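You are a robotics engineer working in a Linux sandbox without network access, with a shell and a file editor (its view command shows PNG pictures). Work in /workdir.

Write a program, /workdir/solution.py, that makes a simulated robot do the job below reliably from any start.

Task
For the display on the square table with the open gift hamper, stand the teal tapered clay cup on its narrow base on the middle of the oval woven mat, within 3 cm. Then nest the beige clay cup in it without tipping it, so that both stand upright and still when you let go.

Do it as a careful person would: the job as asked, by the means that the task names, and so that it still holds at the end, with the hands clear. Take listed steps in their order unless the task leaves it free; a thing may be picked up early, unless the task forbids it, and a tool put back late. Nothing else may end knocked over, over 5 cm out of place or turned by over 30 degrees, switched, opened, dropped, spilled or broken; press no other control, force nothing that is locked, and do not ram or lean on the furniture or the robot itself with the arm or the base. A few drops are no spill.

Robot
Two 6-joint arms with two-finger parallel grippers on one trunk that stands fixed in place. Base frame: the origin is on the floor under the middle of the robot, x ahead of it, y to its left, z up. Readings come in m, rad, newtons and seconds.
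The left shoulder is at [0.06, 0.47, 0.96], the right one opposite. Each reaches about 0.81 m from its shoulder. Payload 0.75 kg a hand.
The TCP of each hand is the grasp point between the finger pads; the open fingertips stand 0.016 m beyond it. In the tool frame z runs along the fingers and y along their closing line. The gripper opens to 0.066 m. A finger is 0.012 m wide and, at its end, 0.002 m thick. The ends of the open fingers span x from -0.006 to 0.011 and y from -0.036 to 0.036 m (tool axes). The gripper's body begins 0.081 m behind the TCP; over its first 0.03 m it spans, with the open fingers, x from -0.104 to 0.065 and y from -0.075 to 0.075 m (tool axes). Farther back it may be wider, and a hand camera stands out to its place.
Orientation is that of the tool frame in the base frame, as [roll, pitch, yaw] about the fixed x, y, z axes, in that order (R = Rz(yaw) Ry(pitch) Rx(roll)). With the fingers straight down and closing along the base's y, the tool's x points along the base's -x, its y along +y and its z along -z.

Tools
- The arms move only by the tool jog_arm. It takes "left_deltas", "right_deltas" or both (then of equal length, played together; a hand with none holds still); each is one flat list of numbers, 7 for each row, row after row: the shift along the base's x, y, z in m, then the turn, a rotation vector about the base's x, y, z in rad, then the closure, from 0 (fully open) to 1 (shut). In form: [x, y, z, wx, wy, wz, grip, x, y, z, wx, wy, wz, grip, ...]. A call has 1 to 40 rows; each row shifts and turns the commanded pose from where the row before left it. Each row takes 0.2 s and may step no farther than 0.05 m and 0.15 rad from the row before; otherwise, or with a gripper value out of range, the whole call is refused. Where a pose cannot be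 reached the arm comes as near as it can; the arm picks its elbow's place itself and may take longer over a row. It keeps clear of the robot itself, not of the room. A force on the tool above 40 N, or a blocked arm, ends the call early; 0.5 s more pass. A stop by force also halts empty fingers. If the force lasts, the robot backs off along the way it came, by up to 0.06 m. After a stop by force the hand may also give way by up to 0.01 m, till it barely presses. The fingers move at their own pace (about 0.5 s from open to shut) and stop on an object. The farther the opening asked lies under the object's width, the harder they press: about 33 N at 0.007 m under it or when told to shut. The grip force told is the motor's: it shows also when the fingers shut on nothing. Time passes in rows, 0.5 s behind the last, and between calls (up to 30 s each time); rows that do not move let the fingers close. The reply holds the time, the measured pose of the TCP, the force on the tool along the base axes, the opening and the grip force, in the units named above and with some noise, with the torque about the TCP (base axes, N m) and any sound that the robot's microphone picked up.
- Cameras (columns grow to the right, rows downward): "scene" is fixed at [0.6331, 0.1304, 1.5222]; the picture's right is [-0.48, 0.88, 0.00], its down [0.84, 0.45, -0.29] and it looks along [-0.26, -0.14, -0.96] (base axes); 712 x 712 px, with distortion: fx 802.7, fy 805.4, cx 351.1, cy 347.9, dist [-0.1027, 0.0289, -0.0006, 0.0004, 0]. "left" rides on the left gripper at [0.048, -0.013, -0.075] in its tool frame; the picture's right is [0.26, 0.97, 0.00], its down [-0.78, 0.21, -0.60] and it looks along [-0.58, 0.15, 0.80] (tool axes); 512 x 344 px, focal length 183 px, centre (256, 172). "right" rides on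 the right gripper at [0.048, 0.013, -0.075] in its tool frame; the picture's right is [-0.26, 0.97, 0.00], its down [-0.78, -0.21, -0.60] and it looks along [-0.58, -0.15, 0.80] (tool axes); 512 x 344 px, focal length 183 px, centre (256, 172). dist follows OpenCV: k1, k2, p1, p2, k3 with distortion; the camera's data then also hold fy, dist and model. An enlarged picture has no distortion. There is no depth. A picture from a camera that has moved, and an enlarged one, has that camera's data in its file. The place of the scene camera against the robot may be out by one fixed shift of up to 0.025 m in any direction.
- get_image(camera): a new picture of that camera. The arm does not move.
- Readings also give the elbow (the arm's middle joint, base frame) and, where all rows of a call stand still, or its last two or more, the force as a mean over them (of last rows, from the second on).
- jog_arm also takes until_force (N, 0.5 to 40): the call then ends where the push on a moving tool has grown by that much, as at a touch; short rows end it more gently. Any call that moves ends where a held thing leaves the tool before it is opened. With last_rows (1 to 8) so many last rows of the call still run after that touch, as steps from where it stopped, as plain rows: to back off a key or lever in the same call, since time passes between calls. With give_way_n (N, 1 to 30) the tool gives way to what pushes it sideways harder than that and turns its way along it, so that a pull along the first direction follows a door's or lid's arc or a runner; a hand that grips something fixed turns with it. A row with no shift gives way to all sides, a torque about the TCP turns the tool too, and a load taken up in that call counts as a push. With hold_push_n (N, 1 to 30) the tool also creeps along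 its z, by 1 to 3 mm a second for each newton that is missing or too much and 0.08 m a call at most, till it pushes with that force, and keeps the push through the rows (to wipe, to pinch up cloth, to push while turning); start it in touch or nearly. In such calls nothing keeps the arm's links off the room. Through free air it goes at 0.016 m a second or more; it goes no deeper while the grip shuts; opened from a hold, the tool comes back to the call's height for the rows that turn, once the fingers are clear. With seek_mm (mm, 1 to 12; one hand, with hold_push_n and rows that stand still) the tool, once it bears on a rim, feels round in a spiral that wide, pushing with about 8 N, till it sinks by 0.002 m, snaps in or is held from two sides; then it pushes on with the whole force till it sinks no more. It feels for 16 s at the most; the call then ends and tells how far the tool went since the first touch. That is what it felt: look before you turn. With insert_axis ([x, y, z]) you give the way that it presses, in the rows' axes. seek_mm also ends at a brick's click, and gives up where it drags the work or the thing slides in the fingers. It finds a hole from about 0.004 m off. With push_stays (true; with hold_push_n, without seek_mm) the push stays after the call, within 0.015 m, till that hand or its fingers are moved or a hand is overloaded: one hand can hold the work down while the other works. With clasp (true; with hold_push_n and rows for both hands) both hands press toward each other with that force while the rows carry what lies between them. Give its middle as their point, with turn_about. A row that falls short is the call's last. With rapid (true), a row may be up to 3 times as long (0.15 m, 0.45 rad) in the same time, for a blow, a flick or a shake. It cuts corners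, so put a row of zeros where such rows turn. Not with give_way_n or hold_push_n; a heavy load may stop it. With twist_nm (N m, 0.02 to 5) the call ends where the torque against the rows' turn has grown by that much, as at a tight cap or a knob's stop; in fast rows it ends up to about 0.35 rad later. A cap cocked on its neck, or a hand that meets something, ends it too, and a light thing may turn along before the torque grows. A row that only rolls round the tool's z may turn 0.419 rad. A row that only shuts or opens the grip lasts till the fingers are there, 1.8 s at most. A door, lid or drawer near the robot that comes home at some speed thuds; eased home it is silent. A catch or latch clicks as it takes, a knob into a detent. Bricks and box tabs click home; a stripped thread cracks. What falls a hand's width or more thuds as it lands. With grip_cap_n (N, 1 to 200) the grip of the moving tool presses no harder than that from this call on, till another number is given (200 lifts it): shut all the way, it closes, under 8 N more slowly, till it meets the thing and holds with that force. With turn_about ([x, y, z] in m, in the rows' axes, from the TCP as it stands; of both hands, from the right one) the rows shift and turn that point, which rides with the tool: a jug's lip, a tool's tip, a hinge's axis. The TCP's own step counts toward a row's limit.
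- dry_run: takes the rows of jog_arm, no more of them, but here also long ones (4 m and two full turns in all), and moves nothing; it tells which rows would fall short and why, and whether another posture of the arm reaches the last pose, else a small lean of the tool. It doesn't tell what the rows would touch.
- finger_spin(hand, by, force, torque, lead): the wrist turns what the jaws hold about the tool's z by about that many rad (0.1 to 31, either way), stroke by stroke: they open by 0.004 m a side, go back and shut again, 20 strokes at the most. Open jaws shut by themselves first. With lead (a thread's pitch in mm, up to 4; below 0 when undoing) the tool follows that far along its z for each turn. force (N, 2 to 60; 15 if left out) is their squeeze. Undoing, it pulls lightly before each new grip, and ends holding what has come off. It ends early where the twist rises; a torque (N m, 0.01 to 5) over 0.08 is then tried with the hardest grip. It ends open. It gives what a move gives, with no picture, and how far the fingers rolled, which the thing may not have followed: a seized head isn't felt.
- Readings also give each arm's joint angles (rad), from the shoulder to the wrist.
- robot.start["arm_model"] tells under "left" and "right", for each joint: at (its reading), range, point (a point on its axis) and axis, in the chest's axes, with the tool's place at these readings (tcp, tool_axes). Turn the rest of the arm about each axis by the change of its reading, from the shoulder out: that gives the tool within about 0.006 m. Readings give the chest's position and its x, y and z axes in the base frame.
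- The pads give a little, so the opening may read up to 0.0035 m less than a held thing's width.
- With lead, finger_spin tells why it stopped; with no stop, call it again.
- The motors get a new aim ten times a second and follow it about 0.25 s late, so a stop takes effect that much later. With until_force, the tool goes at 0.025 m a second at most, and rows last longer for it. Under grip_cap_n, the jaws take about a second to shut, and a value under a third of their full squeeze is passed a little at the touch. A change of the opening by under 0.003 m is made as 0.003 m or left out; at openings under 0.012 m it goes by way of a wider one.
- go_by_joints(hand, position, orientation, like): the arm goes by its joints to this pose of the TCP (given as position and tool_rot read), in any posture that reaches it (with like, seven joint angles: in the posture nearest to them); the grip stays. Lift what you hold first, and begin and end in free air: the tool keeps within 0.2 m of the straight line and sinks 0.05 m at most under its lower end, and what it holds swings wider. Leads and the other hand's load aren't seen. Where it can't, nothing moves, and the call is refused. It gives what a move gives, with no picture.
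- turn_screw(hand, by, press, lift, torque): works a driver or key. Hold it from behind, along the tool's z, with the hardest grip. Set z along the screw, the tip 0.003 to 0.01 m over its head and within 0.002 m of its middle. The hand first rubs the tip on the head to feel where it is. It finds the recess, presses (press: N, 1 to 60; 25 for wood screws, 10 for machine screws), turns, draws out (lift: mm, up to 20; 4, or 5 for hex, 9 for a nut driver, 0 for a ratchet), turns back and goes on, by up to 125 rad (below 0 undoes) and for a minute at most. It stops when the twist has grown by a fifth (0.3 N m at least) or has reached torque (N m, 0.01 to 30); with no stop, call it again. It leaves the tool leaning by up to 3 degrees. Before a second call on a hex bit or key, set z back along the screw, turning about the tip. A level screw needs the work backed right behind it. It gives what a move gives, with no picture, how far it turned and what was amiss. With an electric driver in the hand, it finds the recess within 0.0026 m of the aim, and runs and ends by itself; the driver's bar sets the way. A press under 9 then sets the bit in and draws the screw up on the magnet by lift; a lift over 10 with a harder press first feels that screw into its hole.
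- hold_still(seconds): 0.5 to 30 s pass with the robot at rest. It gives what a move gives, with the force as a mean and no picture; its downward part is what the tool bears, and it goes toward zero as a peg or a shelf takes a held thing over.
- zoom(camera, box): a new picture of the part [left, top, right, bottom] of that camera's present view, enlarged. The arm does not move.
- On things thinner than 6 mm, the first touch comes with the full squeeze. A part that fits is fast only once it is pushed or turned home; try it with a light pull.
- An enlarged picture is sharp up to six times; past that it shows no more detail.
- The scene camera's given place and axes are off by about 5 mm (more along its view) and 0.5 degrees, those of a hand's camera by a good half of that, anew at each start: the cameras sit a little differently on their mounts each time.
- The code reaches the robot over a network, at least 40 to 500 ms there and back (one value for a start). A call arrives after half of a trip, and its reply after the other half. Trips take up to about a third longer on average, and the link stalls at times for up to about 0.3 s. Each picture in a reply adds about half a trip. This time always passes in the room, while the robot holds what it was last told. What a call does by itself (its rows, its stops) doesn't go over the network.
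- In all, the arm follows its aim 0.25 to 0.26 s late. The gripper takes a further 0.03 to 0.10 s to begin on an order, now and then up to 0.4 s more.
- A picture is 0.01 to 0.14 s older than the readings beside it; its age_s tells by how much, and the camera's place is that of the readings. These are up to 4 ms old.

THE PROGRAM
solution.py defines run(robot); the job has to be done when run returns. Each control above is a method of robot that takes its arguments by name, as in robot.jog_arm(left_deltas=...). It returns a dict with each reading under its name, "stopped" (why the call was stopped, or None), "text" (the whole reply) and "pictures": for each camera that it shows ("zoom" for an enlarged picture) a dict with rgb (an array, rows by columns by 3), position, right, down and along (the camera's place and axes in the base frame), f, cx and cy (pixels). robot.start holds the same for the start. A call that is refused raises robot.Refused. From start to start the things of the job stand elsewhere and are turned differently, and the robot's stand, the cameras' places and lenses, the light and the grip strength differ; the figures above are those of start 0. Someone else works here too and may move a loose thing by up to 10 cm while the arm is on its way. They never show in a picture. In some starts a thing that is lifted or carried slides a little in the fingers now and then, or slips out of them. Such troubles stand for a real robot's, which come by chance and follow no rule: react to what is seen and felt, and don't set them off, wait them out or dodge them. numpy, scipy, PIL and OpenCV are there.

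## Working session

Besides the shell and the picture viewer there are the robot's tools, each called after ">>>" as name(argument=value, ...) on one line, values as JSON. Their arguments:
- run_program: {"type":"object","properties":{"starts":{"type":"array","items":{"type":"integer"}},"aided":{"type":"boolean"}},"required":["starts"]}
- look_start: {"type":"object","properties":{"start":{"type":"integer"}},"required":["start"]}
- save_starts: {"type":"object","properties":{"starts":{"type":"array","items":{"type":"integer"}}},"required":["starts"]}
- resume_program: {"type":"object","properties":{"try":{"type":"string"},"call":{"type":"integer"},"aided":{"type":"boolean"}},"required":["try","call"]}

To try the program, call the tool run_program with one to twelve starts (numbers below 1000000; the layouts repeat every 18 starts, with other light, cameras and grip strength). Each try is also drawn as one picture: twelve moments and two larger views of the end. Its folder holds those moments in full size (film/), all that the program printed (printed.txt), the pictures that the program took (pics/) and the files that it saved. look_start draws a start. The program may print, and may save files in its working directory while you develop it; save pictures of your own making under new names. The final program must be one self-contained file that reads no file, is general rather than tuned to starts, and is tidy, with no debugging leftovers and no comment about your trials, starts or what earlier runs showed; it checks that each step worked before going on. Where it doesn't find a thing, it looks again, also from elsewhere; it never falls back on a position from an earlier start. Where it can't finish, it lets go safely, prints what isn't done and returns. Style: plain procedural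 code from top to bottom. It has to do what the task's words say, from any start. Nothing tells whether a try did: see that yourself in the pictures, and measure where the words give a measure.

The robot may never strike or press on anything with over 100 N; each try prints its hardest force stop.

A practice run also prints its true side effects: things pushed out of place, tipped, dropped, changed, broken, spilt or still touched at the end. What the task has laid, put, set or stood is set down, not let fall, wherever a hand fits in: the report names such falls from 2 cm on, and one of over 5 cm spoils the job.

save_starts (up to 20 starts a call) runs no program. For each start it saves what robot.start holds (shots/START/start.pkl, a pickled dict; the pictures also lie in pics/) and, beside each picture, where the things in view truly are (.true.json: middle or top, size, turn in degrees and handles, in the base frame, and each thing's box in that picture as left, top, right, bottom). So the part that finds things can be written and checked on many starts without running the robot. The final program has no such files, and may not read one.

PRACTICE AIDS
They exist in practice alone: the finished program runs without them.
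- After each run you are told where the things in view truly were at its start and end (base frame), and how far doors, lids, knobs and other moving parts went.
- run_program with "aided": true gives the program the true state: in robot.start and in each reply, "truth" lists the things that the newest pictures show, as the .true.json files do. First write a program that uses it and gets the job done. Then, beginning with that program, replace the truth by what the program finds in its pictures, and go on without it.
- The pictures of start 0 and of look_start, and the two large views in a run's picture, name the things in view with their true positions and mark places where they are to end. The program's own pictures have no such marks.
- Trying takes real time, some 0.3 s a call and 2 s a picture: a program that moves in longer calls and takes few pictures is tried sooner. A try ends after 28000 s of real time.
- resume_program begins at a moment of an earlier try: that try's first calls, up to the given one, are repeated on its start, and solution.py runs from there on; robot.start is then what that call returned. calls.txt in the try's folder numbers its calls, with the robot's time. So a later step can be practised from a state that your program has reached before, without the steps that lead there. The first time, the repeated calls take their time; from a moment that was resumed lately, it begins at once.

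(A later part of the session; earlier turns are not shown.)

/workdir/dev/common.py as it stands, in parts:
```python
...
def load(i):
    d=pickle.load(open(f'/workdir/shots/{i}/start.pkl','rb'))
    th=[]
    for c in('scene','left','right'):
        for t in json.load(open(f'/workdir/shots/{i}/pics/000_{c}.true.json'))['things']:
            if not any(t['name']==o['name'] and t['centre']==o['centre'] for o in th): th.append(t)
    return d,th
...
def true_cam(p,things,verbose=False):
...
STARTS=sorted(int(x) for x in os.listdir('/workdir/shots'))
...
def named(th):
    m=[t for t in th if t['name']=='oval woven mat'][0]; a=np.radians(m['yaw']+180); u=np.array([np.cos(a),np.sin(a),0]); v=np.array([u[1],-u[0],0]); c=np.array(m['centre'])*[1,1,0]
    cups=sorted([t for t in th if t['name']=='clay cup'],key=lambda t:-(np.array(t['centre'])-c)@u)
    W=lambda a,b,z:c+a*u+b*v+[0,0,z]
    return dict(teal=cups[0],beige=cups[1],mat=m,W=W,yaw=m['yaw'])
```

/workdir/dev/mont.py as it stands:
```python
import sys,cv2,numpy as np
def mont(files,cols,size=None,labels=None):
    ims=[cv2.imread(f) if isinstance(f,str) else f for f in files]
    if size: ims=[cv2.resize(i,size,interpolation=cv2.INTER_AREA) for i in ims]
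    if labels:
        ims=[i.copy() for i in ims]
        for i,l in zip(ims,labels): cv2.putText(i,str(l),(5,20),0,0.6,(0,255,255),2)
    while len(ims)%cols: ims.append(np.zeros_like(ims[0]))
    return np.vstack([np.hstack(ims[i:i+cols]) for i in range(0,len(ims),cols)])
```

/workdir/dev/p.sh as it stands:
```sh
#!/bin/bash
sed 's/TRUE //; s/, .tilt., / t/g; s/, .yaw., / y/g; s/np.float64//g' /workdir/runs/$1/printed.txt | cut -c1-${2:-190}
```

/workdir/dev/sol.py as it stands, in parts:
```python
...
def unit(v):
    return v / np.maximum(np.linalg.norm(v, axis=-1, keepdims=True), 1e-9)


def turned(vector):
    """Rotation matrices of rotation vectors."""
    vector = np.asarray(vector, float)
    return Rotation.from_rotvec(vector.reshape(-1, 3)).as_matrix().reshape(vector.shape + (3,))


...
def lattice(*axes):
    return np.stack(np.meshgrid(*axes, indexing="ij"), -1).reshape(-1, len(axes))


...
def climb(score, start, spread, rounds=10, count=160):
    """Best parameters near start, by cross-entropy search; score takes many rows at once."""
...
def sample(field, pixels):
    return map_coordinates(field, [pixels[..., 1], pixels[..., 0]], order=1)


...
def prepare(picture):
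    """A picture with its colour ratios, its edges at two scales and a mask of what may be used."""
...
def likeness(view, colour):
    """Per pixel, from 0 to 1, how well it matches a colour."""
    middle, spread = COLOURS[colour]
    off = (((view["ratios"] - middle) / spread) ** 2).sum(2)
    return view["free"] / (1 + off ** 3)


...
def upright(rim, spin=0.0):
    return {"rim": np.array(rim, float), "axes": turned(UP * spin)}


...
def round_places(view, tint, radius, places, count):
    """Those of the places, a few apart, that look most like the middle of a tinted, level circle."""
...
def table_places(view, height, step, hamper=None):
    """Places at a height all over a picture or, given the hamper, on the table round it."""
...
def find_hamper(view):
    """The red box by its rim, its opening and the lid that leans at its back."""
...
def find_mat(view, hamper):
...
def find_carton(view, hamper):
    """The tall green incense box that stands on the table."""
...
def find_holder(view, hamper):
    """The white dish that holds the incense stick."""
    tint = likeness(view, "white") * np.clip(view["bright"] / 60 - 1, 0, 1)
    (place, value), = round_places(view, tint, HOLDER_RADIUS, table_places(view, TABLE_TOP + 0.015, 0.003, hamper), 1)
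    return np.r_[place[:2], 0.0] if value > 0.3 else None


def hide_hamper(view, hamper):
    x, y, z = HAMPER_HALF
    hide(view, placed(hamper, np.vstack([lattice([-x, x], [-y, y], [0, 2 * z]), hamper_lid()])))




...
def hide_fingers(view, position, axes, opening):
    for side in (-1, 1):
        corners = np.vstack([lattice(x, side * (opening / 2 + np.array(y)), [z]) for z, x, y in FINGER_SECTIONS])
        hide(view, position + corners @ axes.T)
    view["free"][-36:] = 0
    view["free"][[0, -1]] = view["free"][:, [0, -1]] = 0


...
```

```bash
cd /workdir; dev/p.sh 007_start6 200 | head -75
```

```text
#1 4.0s l 17 rows d=[-229. -214.  -14.] -> [0.1366, 0.1872, 0.9718] err mm [ 0.2  3.5 -9. ] deg [1.2 0.4 0.5] F [0.9, 0.6, -9.6] w 0.0660/0N 
#2 7.4s r 14 rows d=[-151. -214.   63.] -> [0.1379, -0.1846, 0.9815] err mm [ 1.5 -0.7  0.6] deg [-1.3  1.8 -0.3] F [0.0, 0.4, -8.3] w 0.0660/0N 
#3 get_image scene [([0.3, 0.709, 0.661] t0 y-90.0), ([0.468, 0.373, 0.661] t0 y66.0)]
#4 zoom scene [([0.3, 0.709, 0.661] t0 y-90.0), ([0.468, 0.373, 0.661] t0 y66.0)]
    spot teal rim [0.3155 0.7062 0.6962] moved [ 2.1 -2.7 -4.8] tilt [-1.   2.3] spin -65 val 0.92 seen 1.00 sharp 1.09 tint 0.90
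#5 zoom scene [([0.3, 0.709, 0.661] t0 y-90.0), ([0.468, 0.373, 0.661] t0 y66.0)]
    spot beige rim [0.4827 0.3684 0.6981] moved [-1.6 -1.4 -2.9] tilt [0. 1.] spin 0 val 0.78 seen 1.00 sharp 0.99 tint 0.75
    survey {'hamper': [0.516, 0.633, 5.29], 'mat': [0.33, 0.483, 1.562], 'carton': [0.579, 0.388, 1.432], 'holder': [0.359, 0.373, 0.0]} {'teal': [0.315, 0.706, 0.696], 'beige': [0.483, 0.368, 0.698]}
    plan teal ('cost 2.09', 'left', (-1.0), array([ 30., -10., -40.]), [[0.315, 0.706, 0.756], [0.283, 0.592, 0.756], [0.33, 0.483, 0.756]])
#6 12.2s l 2 rows d=[0. 0. 0.] -> [0.1366, 0.186, 0.9755] err mm [-0.1 -0.6  1.6] deg [-0.1 -0.  -0.2] F [2.0, -0.8, -6.7] w 0.0440/0N 
#7 19.8s l 35 rows d=[ 185.  554. -196.] -> [0.3218, 0.7378, 0.7914] err mm [ 0.4 -1.9 12.2] deg [-0.3 -1.8 -0.3] F [2.4, 3.7, 5.6] w 0.0440/0N 
#8 get_image left [([0.3, 0.709, 0.661] t0 y-90.0), ([0.468, 0.373, 0.661] t0 y66.0)]
    spot teal rim [0.2954 0.7058 0.6816] moved [-20.1  -0.4 -14.6] tilt [-1.5  5. ] spin -76 val 0.36 seen 0.38 sharp 1.49 tint 0.82
#9 22.5s l 8 rows d=[-20.   2. -82.] -> [0.2994, 0.7339, 0.7068] err mm [-1.9 -5.4 -2.8] deg [-0.6  0.2  0.4] F [-5.3, -8.3, 8.8] w 0.0440/0N 
#10 23.3s l 1 rows d=[2. 5. 0.] -> [0.3006, 0.7397, 0.7058] err mm [-0.7  0.4 -1. ] deg [-0.   0.3 -0.3] F [-4.5, -10.7, 8.0] w 0.0440/0N 
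#11 get_image left [([0.3, 0.709, 0.661] t0 y-90.0), ([0.468, 0.373, 0.661] t0 y66.0)]
    spot teal rim [0.2877 0.6979 0.6973] moved [-7.7 -7.9 15.7] tilt [3.9 0.4] spin -86 val 0.66 seen 0.78 sharp 1.11 tint 0.56
#12 24.9s l 2 rows d=[ -7.  -8. -11.] -> [0.2978, 0.7378, 0.696] err mm [4.2 6.4 1.7] deg [ 0.8 -0.4 -0. ] F [2.8, 4.9, 3.8] w 0.0440/0N 
#13 25.8s l 1 rows d=[-4. -6. -2.] -> [0.2927, 0.7318, 0.694] err mm [-0.9  0.4 -0.3] deg [ 0.1 -0.2  0.4] F [3.5, 4.4, 3.7] w 0.0440/0N 
#14 get_image left [([0.3, 0.709, 0.661] t0 y-90.0), ([0.468, 0.373, 0.661] t0 y66.0)]
    spot teal rim [0.2888 0.6951 0.6976] moved [ 1.1 -2.8  0.3] tilt [3.3 1.1] spin -84 val 0.67 seen 0.69 sharp 1.15 tint 0.46
#15 27.2s l 1 rows d=[ 2. -3. -3.] -> [0.2932, 0.7273, 0.6905] err mm [-1.5 -1.3 -0.1] deg [-0.4  0.2 -0. ] F [0.5, 2.0, 4.8] w 0.0440/0N 
#16 28.0s l 1 rows d=[2. 1. 0.] -> [0.2941, 0.7274, 0.6901] err mm [-0.6 -1.2 -0.4] deg [-0.3  0.   0. ] F [-1.6, 0.0, 5.4] w 0.0440/0N 
#17 29.2s l 2 rows d=[0. 0. 0.] -> [0.2941, 0.7275, 0.69] err mm [ 0.   0.1 -0.1] deg [-0.   0.   0.1] F [-1.5, -3.8, 6.4] w 0.0071/33N 
#18 get_image left [([0.297, 0.707, 0.662] t3 y-95.0), ([0.468, 0.373, 0.661] t0 y66.0)]
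    spot teal rim [0.2853 0.6955 0.6986] moved [-3.5  0.4  1.1] tilt [0.2 0.1] spin -88 val 0.45 seen 0.46 sharp 0.81 tint 0.47
#19 31.5s l 6 rows d=[ 1.  1. 61.] -> [0.293, 0.7244, 0.7384] err mm [ -1.7  -4.2 -12.2] deg [-1.   0.9 -0.2] F [5.5, 10.7, -14.8] w 0.0071/33N 
#20 32.5s l 2 rows d=[ 2.  4. 12.] -> [0.2949, 0.7283, 0.7503] err mm [ 0.2 -0.3 -0.3] deg [-0.1  0.1 -0.1] F [6.5, 11.4, -13.2] w 0.0070/33N 
#21 get_image left [([0.299, 0.706, 0.724] t3 y-96.0), ([0.468, 0.373, 0.661] t0 y66.0)]
    spot teal rim [0.2856 0.6963 0.7594] moved [-3.9  0.3  1.6] tilt [ 1.1 -0.7] spin -89 val 0.46 seen 0.46 sharp 0.97 tint 0.46
#22 36.9s l 16 rows d=[  34. -235.    0.] -> [0.3222, 0.4949, 0.757] err mm [-7.   1.3  6.4] deg [-0.4 -0.4  0.1] F [-4.6, -1.3, -6.0] w 0.0070/33N 
#23 37.8s l 1 rows d=[ 7. -1. -6.] -> [0.3339, 0.4955, 0.7564] err mm [4.7 1.9 5.8] deg [ 0.5 -0.7  0. ] F [-9.7, -3.7, 7.3] w 0.0070/33N 
#24 38.5s l 1 rows d=[-5. -2. -6.] -> [0.3331, 0.4949, 0.7521] err mm [3.9 1.3 1.5] deg [ 0.5 -0.6 -0. ] F [-1.5, 0.1, 6.1] w 0.0070/33N 
#25 39.4s l 1 rows d=[-4. -1. -2.] -> [0.3314, 0.4952, 0.7505] err mm [ 2.2  1.6 -0.1] deg [ 0.3 -0.2 -0.2] F [3.3, 1.8, 4.7] w 0.0070/33N 
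#26 40.2s l 1 rows d=[-2. -2.  0.] -> [0.3292, 0.4938, 0.7497] err mm [-0.   0.2 -0.8] deg [0.1 0.  0. ] F [3.1, 0.1, 2.5] w 0.0070/33N 
#27 get_image left [([0.318, 0.478, 0.723] t3 y-135.0), ([0.468, 0.373, 0.661] t0 y66.0)]
    spot teal rim [0.3001 0.4731 0.7586] moved [-1.3 -2.1 -0.1] tilt [-0.3 -2.1] spin -118 val 0.43 seen 0.48 sharp 1.14 tint 0.36
#28 41.9s l 2 rows d=[  3.  -1. -15.] -> [0.3258, 0.4899, 0.7347] err mm [-6.5 -2.5  0. ] deg [-0.6  0.8  0.1] F [-9.2, -3.2, 7.4] w 0.0070/33N 
#29 get_image left [([0.315, 0.475, 0.708] t3 y-134.0), ([0.468, 0.373, 0.661] t0 y66.0)]
#30 43.0s l 2 rows d=[ 6.  3. -6.] -> [0.3327, 0.4923, 0.7286] err mm [ 0.4 -0.1 -0.1] deg [-0.2 -0.   0.3] F [-8.7, -2.7, 8.0] w 0.0070/33N 
#31 get_image left [([0.322, 0.478, 0.701] t3 y-134.0), ([0.468, 0.373, 0.661] t0 y66.0)]
#32 44.1s l 1 rows d=[-0.  0. -5.] -> [0.3322, 0.4922, 0.7231] err mm [-0.1 -0.2 -0.6] deg [ 0.3 -0.1 -0.2] F [-7.9, -2.4, 8.2] w 0.0070/33N 
#33 get_image left [([0.322, 0.479, 0.695] t2 y-135.0), ([0.468, 0.373, 0.661] t0 y66.0)]
#34 45.4s l 2 rows d=[0. 0. 0.] -> [0.3331, 0.4928, 0.7224] err mm [ 0.9  0.6 -0.7] deg [-0. -0. -0.] F [-5.6, -2.9, 5.4] w 0.0300/0N 
#35 get_image left [([0.323, 0.477, 0.667] t0 y-135.0), ([0.468, 0.373, 0.661] t0 y66.0)]
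#36 47.2s l 5 rows d=[-1. -0. 54.] -> [0.3336, 0.4925, 0.7708] err mm [ 1.3  0.1 -5.9] deg [-0.3  0.6 -0.1] F [10.0, 3.5, -11.4] w 0.0300/0N 
#37 get_image left [([0.323, 0.477, 0.667] t0 y-135.0), ([0.468, 0.373, 0.661] t0 y66.0)]
    spot teal rim [0.3054 0.4766 0.7043] moved [  2.2   4.9 -31.3] tilt [ 5.2 -3.6] spin -120 val 0.50 seen 0.70 sharp 1.21 tint 0.75
#38 53.9s l 28 rows d=[-197. -309.  210.] -> [0.1385, 0.1875, 0.9749] err mm [ 2.1  3.8 -5.9] deg [ 1.9 -0.3 -0.3] F [2.0, 0.0, -10.6] w 0.0300/0N 
#39 get_image scene [([0.323, 0.477, 0.667] t0 y-135.0), ([0.468, 0.373, 0.661] t0 y66.0)]
#40 zoom scene [([0.323, 0.477, 0.667] t0 y-135.0), ([0.468, 0.373, 0.661] t0 y66.0)]
    spot teal rim [0.3128 0.4565 0.6976] moved [-0.8 -1.3 -3.4] tilt [1.7 1.4] spin 20 val 0.86 seen 1.00 sharp 1.02 tint 0.83
#41 zoom scene [([0.323, 0.477, 0.667] t0 y-135.0), ([0.468, 0.373, 0.661] t0 y66.0)]
    spot beige rim [0.456  0.3574 0.6984] moved [-1.7 -1.4 -2.6] tilt [0.1 0.9] spin 0 val 0.77 seen 1.00 sharp 0.99 tint 0.75
    survey {'hamper': [0.49, 0.622, 5.289], 'mat': [0.303, 0.471, 1.564], 'carton': [0.553, 0.377, 1.431], 'holder': [0.332, 0.362, 0.0]} {'teal': [0.313, 0.456, 0.698], 'beige': [0.456, 0.357, 0.698]
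    plan beige ('cost 3.84', 'left', (1.0), array([  10., -120.,   10.]), [[0.456, 0.357, 0.758], [0.396, 0.423, 0.797], [0.313, 0.456, 0.797]])
#42 58.8s l 2 rows d=[0. 0. 0.] -> [0.1387, 0.1865, 0.9776] err mm [ 0.2 -1.   2.7] deg [-0.1 -0.5 -0.1] F [1.8, -6.1, -4.7] w 0.0440/0N 
#43 64.2s l 24 rows d=[ 288.  188. -196.] -> [0.426, 0.373, 0.7946] err mm [-0.5 -1.4 13.2] deg [-1.6  1.3 -0.4] F [4.6, -0.4, 5.8] w 0.0440/0N 
#44 get_image left [([0.323, 0.477, 0.667] t0 y-135.0), ([0.468, 0.373, 0.661] t0 y66.0)]
    spot beige rim [0.4644 0.3731 0.6969] moved [ 8.5 15.7 -1.5] tilt [ 1.1 -1.2] spin -26 val 0.83 seen 0.99 sharp 1.08 tint 0.94
#45 67.0s l 7 rows d=[  9.  17. -70.] -> [0.4302, 0.3904, 0.7205] err mm [-4.8  0.3 -4.4] deg [-0.   0.7  0.3] F [-13.5, 2.1, 6.2] w 0.0440/0N 
#46 67.8s l 1 rows d=[ 5. -0.  0.] -> [0.4351, 0.3901, 0.7203] err mm [ 0.1 -0.  -0.2] deg [-0.1  0.2  0.2] F [-14.7, 0.2, 6.6] w 0.0440/0N 
#47 get_image left [([0.323, 0.477, 0.667] t0 y-135.0), ([0.499, 0.413, 0.661] t0 y66.0)]
    spot beige rim [0.4953 0.4032 0.7023] moved [30.8 30.1  5.5] tilt [3.5 0. ] spin -18 val 0.52 seen 0.74 sharp 0.97 tint 0.77
#48 69.7s l 4 rows d=[ 31.  30. -21.] -> [0.4734, 0.4123, 0.7134] err mm [ 7.6 -7.9 14.1] deg [-0.6 -1.9 -0.9] F [-20.3, -2.9, 28.1] w 0.0436/0N 
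#49 70.8s l 2 rows d=[ -8.   8. -14.] -> [0.4755, 0.4129, 0.7139] err mm [ 9.7 -7.3 14.6] deg [-0.7 -2.  -1.1] F [5.2, 0.0, 1.6] w 0.0437/0N stopped in row 2 (left hand): the force on the tool passed 
#50 get_image left [([0.323, 0.477, 0.667] t0 y-135.0), ([0.533, 0.43, 0.661] t1 y64.0)]
    spot beige rim [0.4752 0.3948 0.704 ] moved [-20.1  -8.4   1.7] tilt [-0.4  3.2] spin -16 val 0.18 seen 0.54 sharp 0.53 tint 0.40
#51 72.6s l 3 rows d=[-30.  -1. -17.] -> [0.4495, 0.4103, 0.7035] err mm [ 3.7 -1.5  6.5] deg [ 0.1 -1.  -0.5] F [6.2, 0.3, 4.1] w 0.0440/0N 
#52 73.4s l 1 rows d=[-4.  1. -6.] -> [0.446, 0.4117, 0.6975] err mm [ 0.2 -0.1  0.5] deg [ 0.  -0.3  0.1] F [5.0, 0.0, 4.1] w 0.0440/0N 
#53 74.6s l 2 rows d=[0. 0. 0.] -> [0.4449, 0.412, 0.6969] err mm [-1.1  0.3 -0.6] deg [0.1 0.1 0.1] F [5.3, -0.4, 4.9] w 0.0000/24N 
#54 get_image left [([0.323, 0.477, 0.667] t0 y-135.0), ([0.493, 0.415, 0.652] t76 y48.0)]
    spot beige NONE
#55 77.0s l 6 rows d=[ 1. -0. 60.] -> [0.4398, 0.412, 0.7426] err mm [ -6.    0.2 -14.4] deg [0.2 1.8 0. ] F [12.6, -1.6, -10.8] w 0.0000/23N 
#56 78.0s l 2 rows d=[ 6. -0. 14.] -> [0.4438, 0.412, 0.756] err mm [-2.   0.2 -1. ] deg [-0.   0.7  0.1] F [8.3, -1.7, -10.0] w 0.0000/24N 
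```

View /workdir/runs/007_start6/film.png

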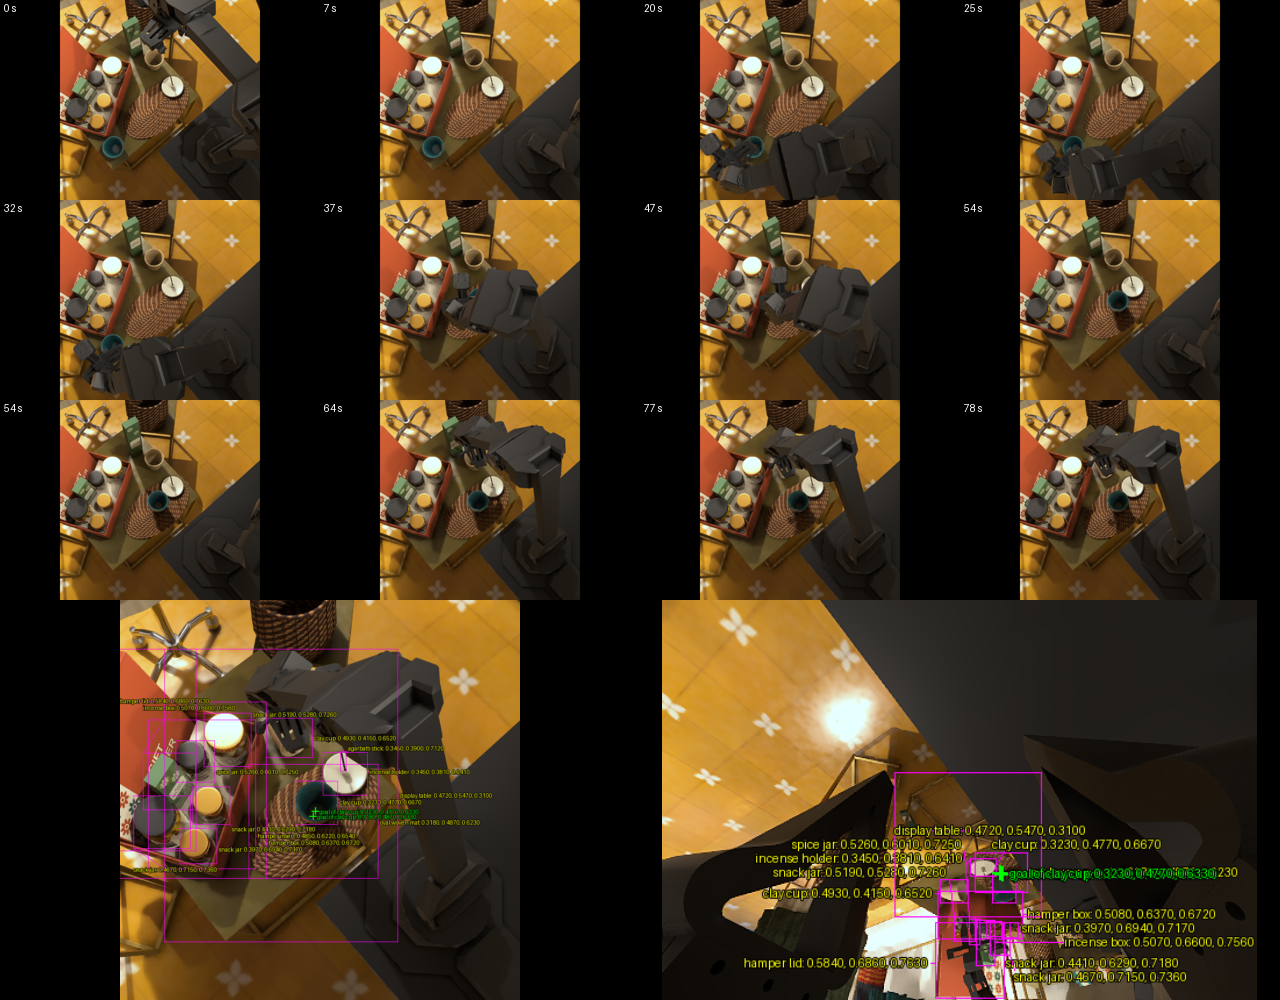

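```bash
cd /workdir; cat > dev/t_vp.py <<'EOF'
from common import *
import sol as S, time
np.set_printoptions(suppress=True,linewidth=200,precision=1)
def segments(view):
    rgb=np.sqrt(np.asarray(view['rgb'],np.float32)/255)*255
    out=[]
    for ch in (rgb.mean(2),):
        l=cv2.createLineSegmentDetector().detect(ch.astype(np.uint8))[0]
        if l is not None: out.append(l.reshape(-1,2,2))
    l=np.vstack(out); n=np.linalg.norm(l[:,1]-l[:,0],axis=1)
    ok=(n>12)&(S.sample(view['free'],np.linspace(l[:,0],l[:,1],5)).mean(0)>0.7)
    return l[ok],n[ok]
def rays(view,px):
    x=(px[...,0]+0.5-view['cx'])/view['f']; y=(px[...,1]+0.5-view['cy'])/view['f']
    return x[...,None]*view['right']+y[...,None]*view['down']+view['along']
def level(view,yaws,ret=False):
    l,n=segments(view); r=rays(view,l); mid=S.unit(r.mean(1)); normal=S.unit(np.cross(r[:,0],r[:,1]))
    dirs=np.array([[0,0,1.]]+[[np.cos(y+k),np.sin(y+k),0] for y in yaws for k in(0,np.pi/2)])
    def res(x):
        d=dirs@S.turned(x)   # directions in read frame
        off=d@normal.T; along=d@np.cross(normal,mid).T
        return np.abs(np.arctan2(off,np.abs(along)))
    def score(x,w):
        a=res(x).min(1)
        return (np.sqrt(n)/(1+(a/(w*(0.004+0.35/n)))**2)**2).sum(1)-((x/0.07)**2).sum(1)*1.0
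    g=S.lattice(*[np.arange(-.12,.121,.015)]*2,np.arange(-.09,.091,.015)); v=np.concatenate([score(p,1.5) for p in np.array_split(g,8)])
    x,val=S.climb(lambda x:score(x,1),g[np.argmax(v)],np.full(3,0.01),8,80)
    if ret: a=res(x[None])[0]; return x,val,l,np.where(a.min(0)<1.0*(0.004+0.35/n),a.argmin(0),-1)
    return x,val
COL=[(0,255,0),(255,0,0),(255,120,0),(0,0,255),(0,120,255),(255,0,255),(255,0,160),(128,128,128)]
def drawv(v,l,k):
    im=(np.sqrt(v['rgb']/255.)*255).astype(np.uint8)[...,::-1].copy()
    for s,kk in zip(l,k): cv2.line(im,tuple(s[0].round().astype(int)),tuple(s[1].round().astype(int)),COL[kk],1 if kk<0 else 2)
    return im
if __name__=='__main__':
  ims=[];E=[]
  for i in STARTS[:36]:
    d,th=load(i); N=named(th); y=np.radians(N['yaw'])
    for h in S.HANDS:
        p=d['pictures'][h]; things=json.load(open(f'/workdir/shots/{i}/pics/000_{h}.true.json'))['things']
        try: x,e,n=true_cam(p,things)
        except Exception: continue
        if n<6 or e>1: continue
        v=S.prepare(p); S.hide_fingers(v,np.array(d[h+'_position']),Rot.from_euler('xyz',d[h+'_tool_rot']).as_matrix(),0.066)
        t0=time.time(); r,val,l,k=level(v,[y,y+np.radians(33),y-np.radians(8)],True); t=time.time()-t0
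        r2,val2=level(v,[]); r3,val3=level(v,[y,y+np.radians(33)])
        E.append([np.degrees(q-x[3:]) for q in(r,r2,r3,0*r)])
        print(i,h,n,'%.2f'%e,'true',np.degrees(x[3:]),'err',*E[-1][:3],'val %.0f %.0f'%(val,val2),'%.2fs'%t); ims.append(drawv(v,l,k))
  E=np.array(E); print('rms',np.sqrt((E**2).mean(0)),'median',np.median(np.linalg.norm(E[...,:2],axis=-1),0))
  cv2.imwrite('/workdir/view/h.png',mont(ims[:12],4))
EOF
cd dev; OMP_NUM_THREADS=1 python t_vp.py
```

```text
0 right 11 0.52 true [2.  1.6 0.3] err [ 0.3  0.1 -0.3] [ 0.2  0.1 -0.2] [ 0.5  0.1 -0.4] val 192 81 0.07s
1 right 7 0.44 true [ 0.4  1.8 -3.5] err [-0.2  0.1  0.1] [-0.3  0.   3.5] [-0.1  0.1 -0. ] val 206 81 0.04s
2 right 8 0.39 true [ 1.4 -1.3 -4.8] err [ 0.2  0.2 -0.1] [0.1 0.1 6.2] [ 0.2  0.2 -0.2] val 210 71 0.04s
3 right 13 0.95 true [-3.1  3.3  3.6] err [ 0.4  0.4 -0.1] [ 0.5  0.5 -2.6] [ 0.4  0.4 -0.1] val 232 117 0.04s
4 right 12 0.69 true [-0.6 -0.1 -2. ] err [0.2 0.5 0.1] [0.1 0.5 2.2] [0.2 0.5 0.1] val 219 76 0.06s
5 right 7 0.51 true [-0.6  1.3 -2.2] err [ 0.3  0.3 -0.3] [0.4 0.3 2.1] [ 0.1  0.2 -0. ] val 167 51 0.06s
6 left 12 0.64 true [-4.8  1.2  4.8] err [-0.2  0.9 -0.2] [-0.1  1.3 -4.7] [-0.2  0.9 -0.2] val 215 62 0.06s
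7 right 12 0.99 true [-0.9  0.5  0.1] err [ 0.2 -0.2  0.1] [ 0.3  1.4 -0.5] [ 0.1 -0.1  0.1] val 180 53 0.06s
8 right 11 0.68 true [-3.  -1.1  2.9] err [-0.   0.6 -7.9] [-1.2  0.5 -2.8] [0.1 0.4 0.1] val 183 47 0.07s
9 right 9 0.31 true [ 2.9  0.2 -0.4] err [-0.3 -0.4 -0.4] [-0.3 -0.4  2.7] [-0.3 -0.5 -0.4] val 160 58 0.06s
10 left 7 0.52 true [ 1.2 -3.8 -1.1] err [-0.4  0.4  0.1] [-0.3  0.3  2. ] [-0.4  0.4  0.1] val 199 115 0.04s
10 right 6 0.39 true [-1.1  1.1 -0.2] err [-0.4  0.1  0.2] [-0.5  0.   4.1] [-0.4  0.1  0.1] val 246 110 0.04s
11 right 10 0.53 true [1.3 1.  1.2] err [-0.1  0.5 -0. ] [-1.1 -4.  -2.2] [-0.1  0.5 -0. ] val 230 76 0.04s
12 right 11 0.71 true [-0.3  3.1 -2.2] err [0.  0.3 0.5] [0.7 0.6 6.9] [0.5 0.3 0.3] val 185 56 0.06s
14 right 10 0.54 true [0.5 1.6 1.3] err [ 0.  -0.   0.4] [ 0.5  0.1 -1.4] [ 0.  -0.   0.4] val 170 72 0.04s
15 left 11 0.76 true [-0.7 -0.9 -1.8] err [-0.8 -0.5 -0.3] [-0.8 -0.5 -2.4] [-0.8 -0.4 -0.3] val 264 144 0.04s
15 right 11 0.48 true [-1.6 -2.4  1.6] err [-0.7 -2.8 -5.4] [ 0.6  0.4 -0.5] [0.5 0.3 0. ] val 189 78 0.06s
16 left 7 0.43 true [ 2.1 -3.5 -3.7] err [-0.3 -1.   0. ] [-0.2 -1.   1.6] [-0.3 -1.   0.2] val 258 141 0.04s
16 right 7 0.33 true [0.6 2.1 1.2] err [0.4 0.6 0.1] [0.4 0.5 0.4] [0.4 0.6 0.1] val 221 87 0.05s
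17 right 11 0.37 true [-0.2  0.6  2.2] err [ 0.4  1.1 -0.4] [ 0.3  1.  -1.1] [ 0.5  1.1 -0.5] val 193 77 0.05s
18 right 9 0.33 true [2.7 1.6 0.6] err [-0.2  0.  -0.2] [-0.1  0.2 -1.1] [-0.1  0.  -0.3] val 210 89 0.06s
20 left 11 0.84 true [ 0.9 -0.4 -0.4] err [-0.7  0.2  0.1] [-0.7 -0.1  0.2] [-0.9  1.1  0.5] val 188 98 0.04s
20 right 11 0.41 true [ 1.5 -1.5 -5.1] err [0.3 0.3 0.3] [0.4 0.4 8.7] [0.3 0.2 0.3] val 195 89 0.04s
21 right 13 0.81 true [-3.3  3.   3. ] err [0.8 0.7 0.2] [0.7 0.7 0.2] [0.8 0.8 0.2] val 232 114 0.07s
22 left 6 0.36 true [ 0.9  2.6 -0.1] err [-0.6  1.7 -1.7] [-0.7  1.7  0.2] [-0.6  1.7 -1.7] val 208 108 0.03s
22 right 6 0.29 true [-0.5 -1.  -1.7] err [ 0.3  1.4 -0.3] [-0.   1.2  2.1] [ 0.3  1.4 -0.3] val 162 64 0.03s
23 right 11 0.48 true [-1.2  1.1 -2.5] err [-0.1  0.5  0.2] [-2.4 -6.3  3.8] [-0.1  0.5  0.2] val 152 43 0.06s
24 left 14 0.76 true [-4.4  0.9  6.4] err [ 0.   0.8 -8.3] [-1.   1.6 -7.5] [ 0.1  0.5 -0.4] val 144 37 0.05s
26 right 8 0.42 true [-3.6 -0.7  2.5] err [ 0.4  0.7 -7.8] [0.6 1.2 2.2] [0.4 0.5 0.2] val 180 61 0.06s
27 right 11 0.64 true [ 1.3 -1.6 -0.3] err [ 0.5  0.7 -0.2] [ 0.5  0.8 -0.4] [ 0.5  0.8 -0.2] val 181 80 0.05s
28 right 10 0.62 true [-1.4  0.3  0.1] err [ 0.5  0.8 -0.2] [0.5 0.8 0. ] [ 0.5  0.8 -0.3] val 284 103 0.05s
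29 left 6 0.66 true [-0.4  0.2 -3.7] err [ 0.2 -0.2  0.1] [ 0.1 -0.2  3.8] [ 0.2 -0.2  0.2] val 222 124 0.06s
29 right 7 0.32 true [0.7 1.3 1.3] err [-1.7 -2.5 -5.2] [-1.8 -2.5 -1.9] [-1.7 -2.6  2.9] val 136 50 0.03s
30 left 10 0.74 true [ 0.  -2.8 -0.8] err [0.1 0.3 0.4] [ 0.   0.3 -1.1] [0.1 0.2 0.3] val 265 152 0.05s
31 right 12 0.63 true [-1.2 -1.8  0.9] err [-0.   0.1 -0.2] [0.  0.1 1.9] [ 0.   0.1 -0.2] val 166 75 0.03s
32 right 8 0.48 true [0.9 1.3 2. ] err [-0.3  0.3 -0.1] [-0.7  0.3 -0.1] [-0.2  0.3 -0.1] val 205 85 0.06s
33 right 12 0.69 true [-1.  -2.8  1.7] err [ 0.5  0.5 -0.2] [-0.8  0.2 -1.8] [ 0.5  0.5 -0.2] val 187 62 0.06s
34 right 11 0.75 true [1.7 2.9 1.9] err [-0.   0.2 -0.3] [-0.1  0.2  0.8] [ 0.   0.2 -0.3] val 214 83 0.07s
35 right 8 0.30 true [0.3 1.5 2.7] err [-0.6 -0.1 -0.2] [-0.2  0.2 -1.2] [-0.6 -0.1 -0.2] val 194 78 0.07s
rms [[0.5 0.8 2.5]
 [0.7 1.4 3.1]
 [0.5 0.7 0.6]
 [1.9 1.9 2.5]] median [0.6 0.7 0.5 2.1]
```

View /workdir/view/h.png

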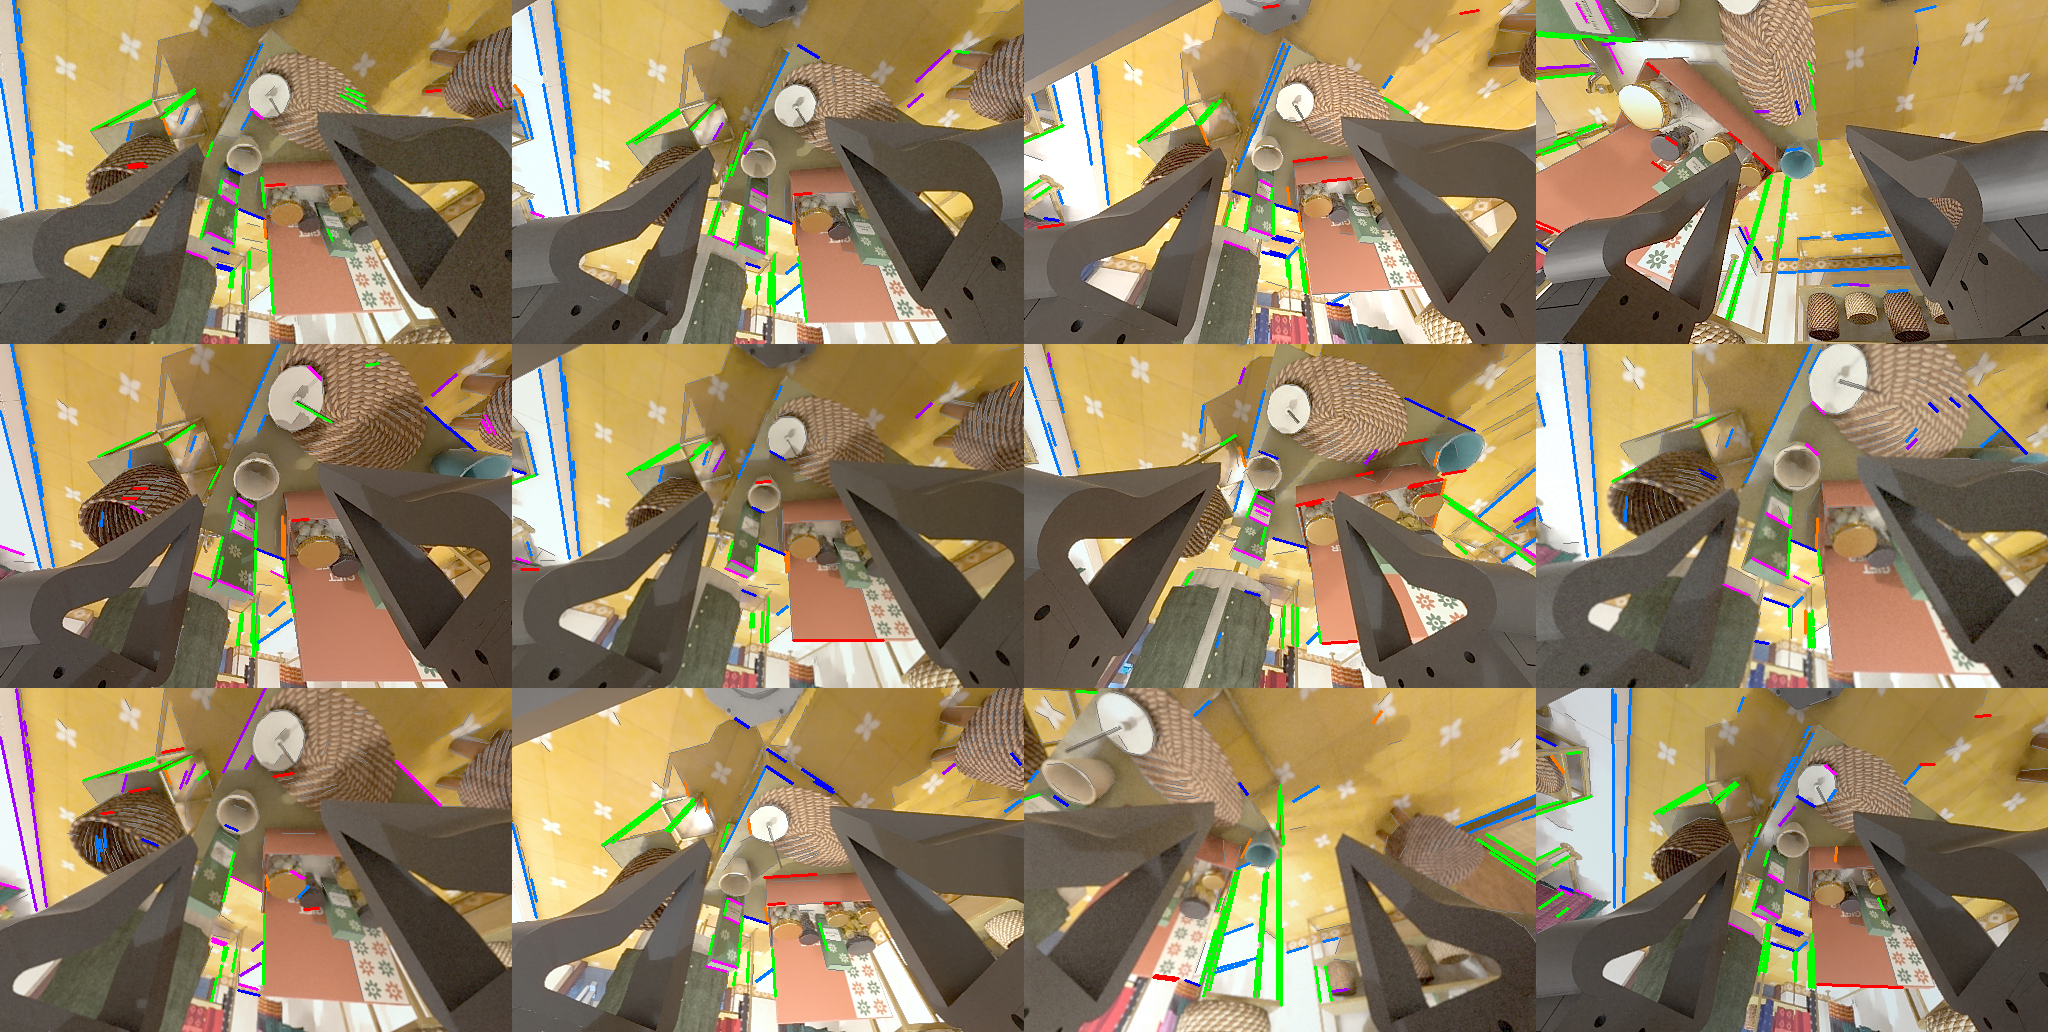

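```bash
cd /workdir; cat > dev/mkmaps.py <<'EOF'
from common import *
import sol as S
M={}
for i in STARTS:
    d,th=load(i); N=named(th); W=N['W']; v=S.prepare(d['pictures']['scene'])
    h=S.find_hamper(v)
    if h is None: continue
    S.hide_hamper(v,h)
    T=dict(hamper=h,mat=S.find_mat(v,h),carton=S.find_carton(v,h),holder=S.find_holder(v,h)); C={}
    for col in('teal','beige'):
        (q,val),=S.round_places(v,S.likeness(v,col),0.037,S.table_places(v,0.701,0.003,h),1)
        if val>0.6: C[col]=S.upright(q)
    M[i]=(T,C)
    f=lambda p,y,per:'  none' if p is None else '%6.1f'%((np.degrees(p[2])-y+per/2)%per-per/2)
    print(i,N['yaw'],'mat',f(T['mat'],N['yaw'],180),'hamper',f(h,N['yaw']+33,360),'carton',f(T['carton'],N['yaw']-8,180),'shift',(1000*(h[:2]-W(.15,.19,0)[:2])).round(),flush=True)
pickle.dump(M,open('maps.pkl','wb'))
EOF
cd dev; OMP_NUM_THREADS=1 python mkmaps.py | paste - - | column -t
```

```text
bash: column: command not found
```

```bash
cd /workdir/dev; OMP_NUM_THREADS=1 python mkmaps.py > /tmp/maps.txt; paste - - < /tmp/maps.txt
```

```text
0 -135.0 mat   -2.8 hamper   -0.1 carton    0.4 shift [ 2. -7.]	1 -135.0 mat   -3.1 hamper   -0.1 carton    0.7 shift [ 3. -7.]
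2 -135.0 mat   -0.7 hamper    0.1 carton    0.2 shift [-15.  -4.]	3 180.0 mat   -2.8 hamper   -0.3 carton   84.5 shift [-11.  11.]
4 -135.0 mat    0.2 hamper   -0.0 carton   none shift [ -2. -12.]	5 -135.0 mat   -3.2 hamper    0.4 carton    0.6 shift [-7. -6.]
6 -90.0 mat    1.8 hamper    0.1 carton    0.1 shift [ 8. -4.]	7 -135.0 mat   -1.8 hamper    0.0 carton    0.5 shift [ 4. -5.]
8 -135.0 mat   -3.3 hamper    0.0 carton    0.0 shift [-6.  6.]	9 -135.0 mat   -2.5 hamper    0.5 carton    0.1 shift [-8. -3.]
10 -135.0 mat    1.8 hamper    0.1 carton    0.6 shift [2. 4.]	11 -135.0 mat   -2.0 hamper   -0.0 carton    0.1 shift [-10.   2.]
12 -135.0 mat   -1.2 hamper    0.5 carton  -31.6 shift [  6. -10.]	13 -135.0 mat    0.2 hamper   -0.0 carton   -1.0 shift [5. 4.]
14 -135.0 mat   -0.2 hamper    0.4 carton    0.8 shift [-4.  6.]	15 -135.0 mat    0.6 hamper   -0.2 carton   none shift [-5. 14.]
16 -135.0 mat    0.0 hamper    0.4 carton    0.8 shift [ 9. 16.]	17 -135.0 mat   -0.9 hamper    0.0 carton   -0.1 shift [9. 9.]
18 -135.0 mat   -1.3 hamper   -0.4 carton   -0.3 shift [ 4. 10.]	19 -135.0 mat   -3.0 hamper   -0.1 carton    0.5 shift [-3. -5.]
20 -135.0 mat    1.5 hamper    0.7 carton    1.0 shift [-7.  5.]	21 180.0 mat   none hamper   -0.4 carton   -0.2 shift [ -4. -12.]
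22 -135.0 mat    1.3 hamper   -0.1 carton   -0.1 shift [-10.  -5.]	23 -135.0 mat   -3.0 hamper    0.3 carton    0.1 shift [11. -6.]
24 -90.0 mat   none hamper   -0.2 carton   -0.0 shift [ -2. -18.]	25 -135.0 mat    1.3 hamper   -0.5 carton    0.3 shift [ 2. 20.]
26 -135.0 mat    1.0 hamper    0.3 carton    0.7 shift [-26.   5.]	27 -135.0 mat   -1.0 hamper    0.2 carton    0.5 shift [18.  1.]
28 -135.0 mat   -2.7 hamper    0.7 carton   -0.4 shift [8. 2.]	29 -135.0 mat   -0.1 hamper   -0.7 carton   -0.3 shift [ 3. -8.]
30 -135.0 mat   -1.0 hamper    0.2 carton    4.4 shift [ 13. -11.]	31 -135.0 mat   -2.4 hamper   -0.2 carton   -0.5 shift [ -7. -22.]
32 -135.0 mat   -1.7 hamper   -0.2 carton    1.1 shift [-16.  -5.]	33 -135.0 mat   -0.2 hamper   -0.0 carton    0.1 shift [-3.  1.]
34 -135.0 mat   -1.1 hamper    0.0 carton    0.9 shift [-4. -8.]	35 -135.0 mat   -0.9 hamper   -0.3 carton   -0.5 shift [-6. 17.]
36 -135.0 mat    0.4 hamper    0.2 carton    0.7 shift [21. 16.]	37 -135.0 mat   -4.5 hamper   -0.7 carton   -0.9 shift [25. -5.]
38 -135.0 mat   -2.2 hamper    0.2 carton    0.5 shift [  5. -11.]	39 180.0 mat   none hamper    0.0 carton   -0.3 shift [ 9. 12.]
40 -135.0 mat   -2.8 hamper   -0.6 carton   -0.4 shift [0. 7.]	41 -135.0 mat   -3.2 hamper   -0.2 carton   -0.7 shift [2. 3.]
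42 -90.0 mat   -2.8 hamper    0.6 carton    0.6 shift [-6.  0.]	43 -135.0 mat   -1.2 hamper   -0.5 carton   -0.3 shift [17.  6.]
44 -135.0 mat   -1.5 hamper    0.2 carton    0.6 shift [19.  4.]	45 -135.0 mat    1.1 hamper   -0.1 carton   -0.3 shift [-5. 10.]
46 -135.0 mat   -0.7 hamper   -0.1 carton    0.1 shift [-6. -5.]	47 -135.0 mat   -2.1 hamper   -0.1 carton    0.3 shift [  0. -16.]
48 -135.0 mat    0.6 hamper    0.3 carton    0.7 shift [  0. -16.]	49 -135.0 mat   -2.1 hamper   -0.7 carton   -0.2 shift [14.  4.]
50 -135.0 mat   -0.4 hamper   -0.1 carton    0.1 shift [  1. -18.]	51 -135.0 mat   -3.5 hamper    0.4 carton    0.3 shift [ -6. -19.]
52 -135.0 mat   -1.5 hamper    0.3 carton    0.8 shift [ 1. 18.]	53 -135.0 mat   -2.2 hamper   -0.2 carton   -0.9 shift [-7. -1.]
57 180.0 mat   -2.4 hamper    0.9 carton   -0.2 shift [-0. -8.]	60 -90.0 mat    0.9 hamper    3.0 carton    0.2 shift [ 8. -0.]
75 180.0 mat   -2.1 hamper    0.3 carton    0.2 shift [-1. 10.]	78 -90.0 mat   -0.5 hamper   -3.3 carton    0.2 shift [1. 2.]
```

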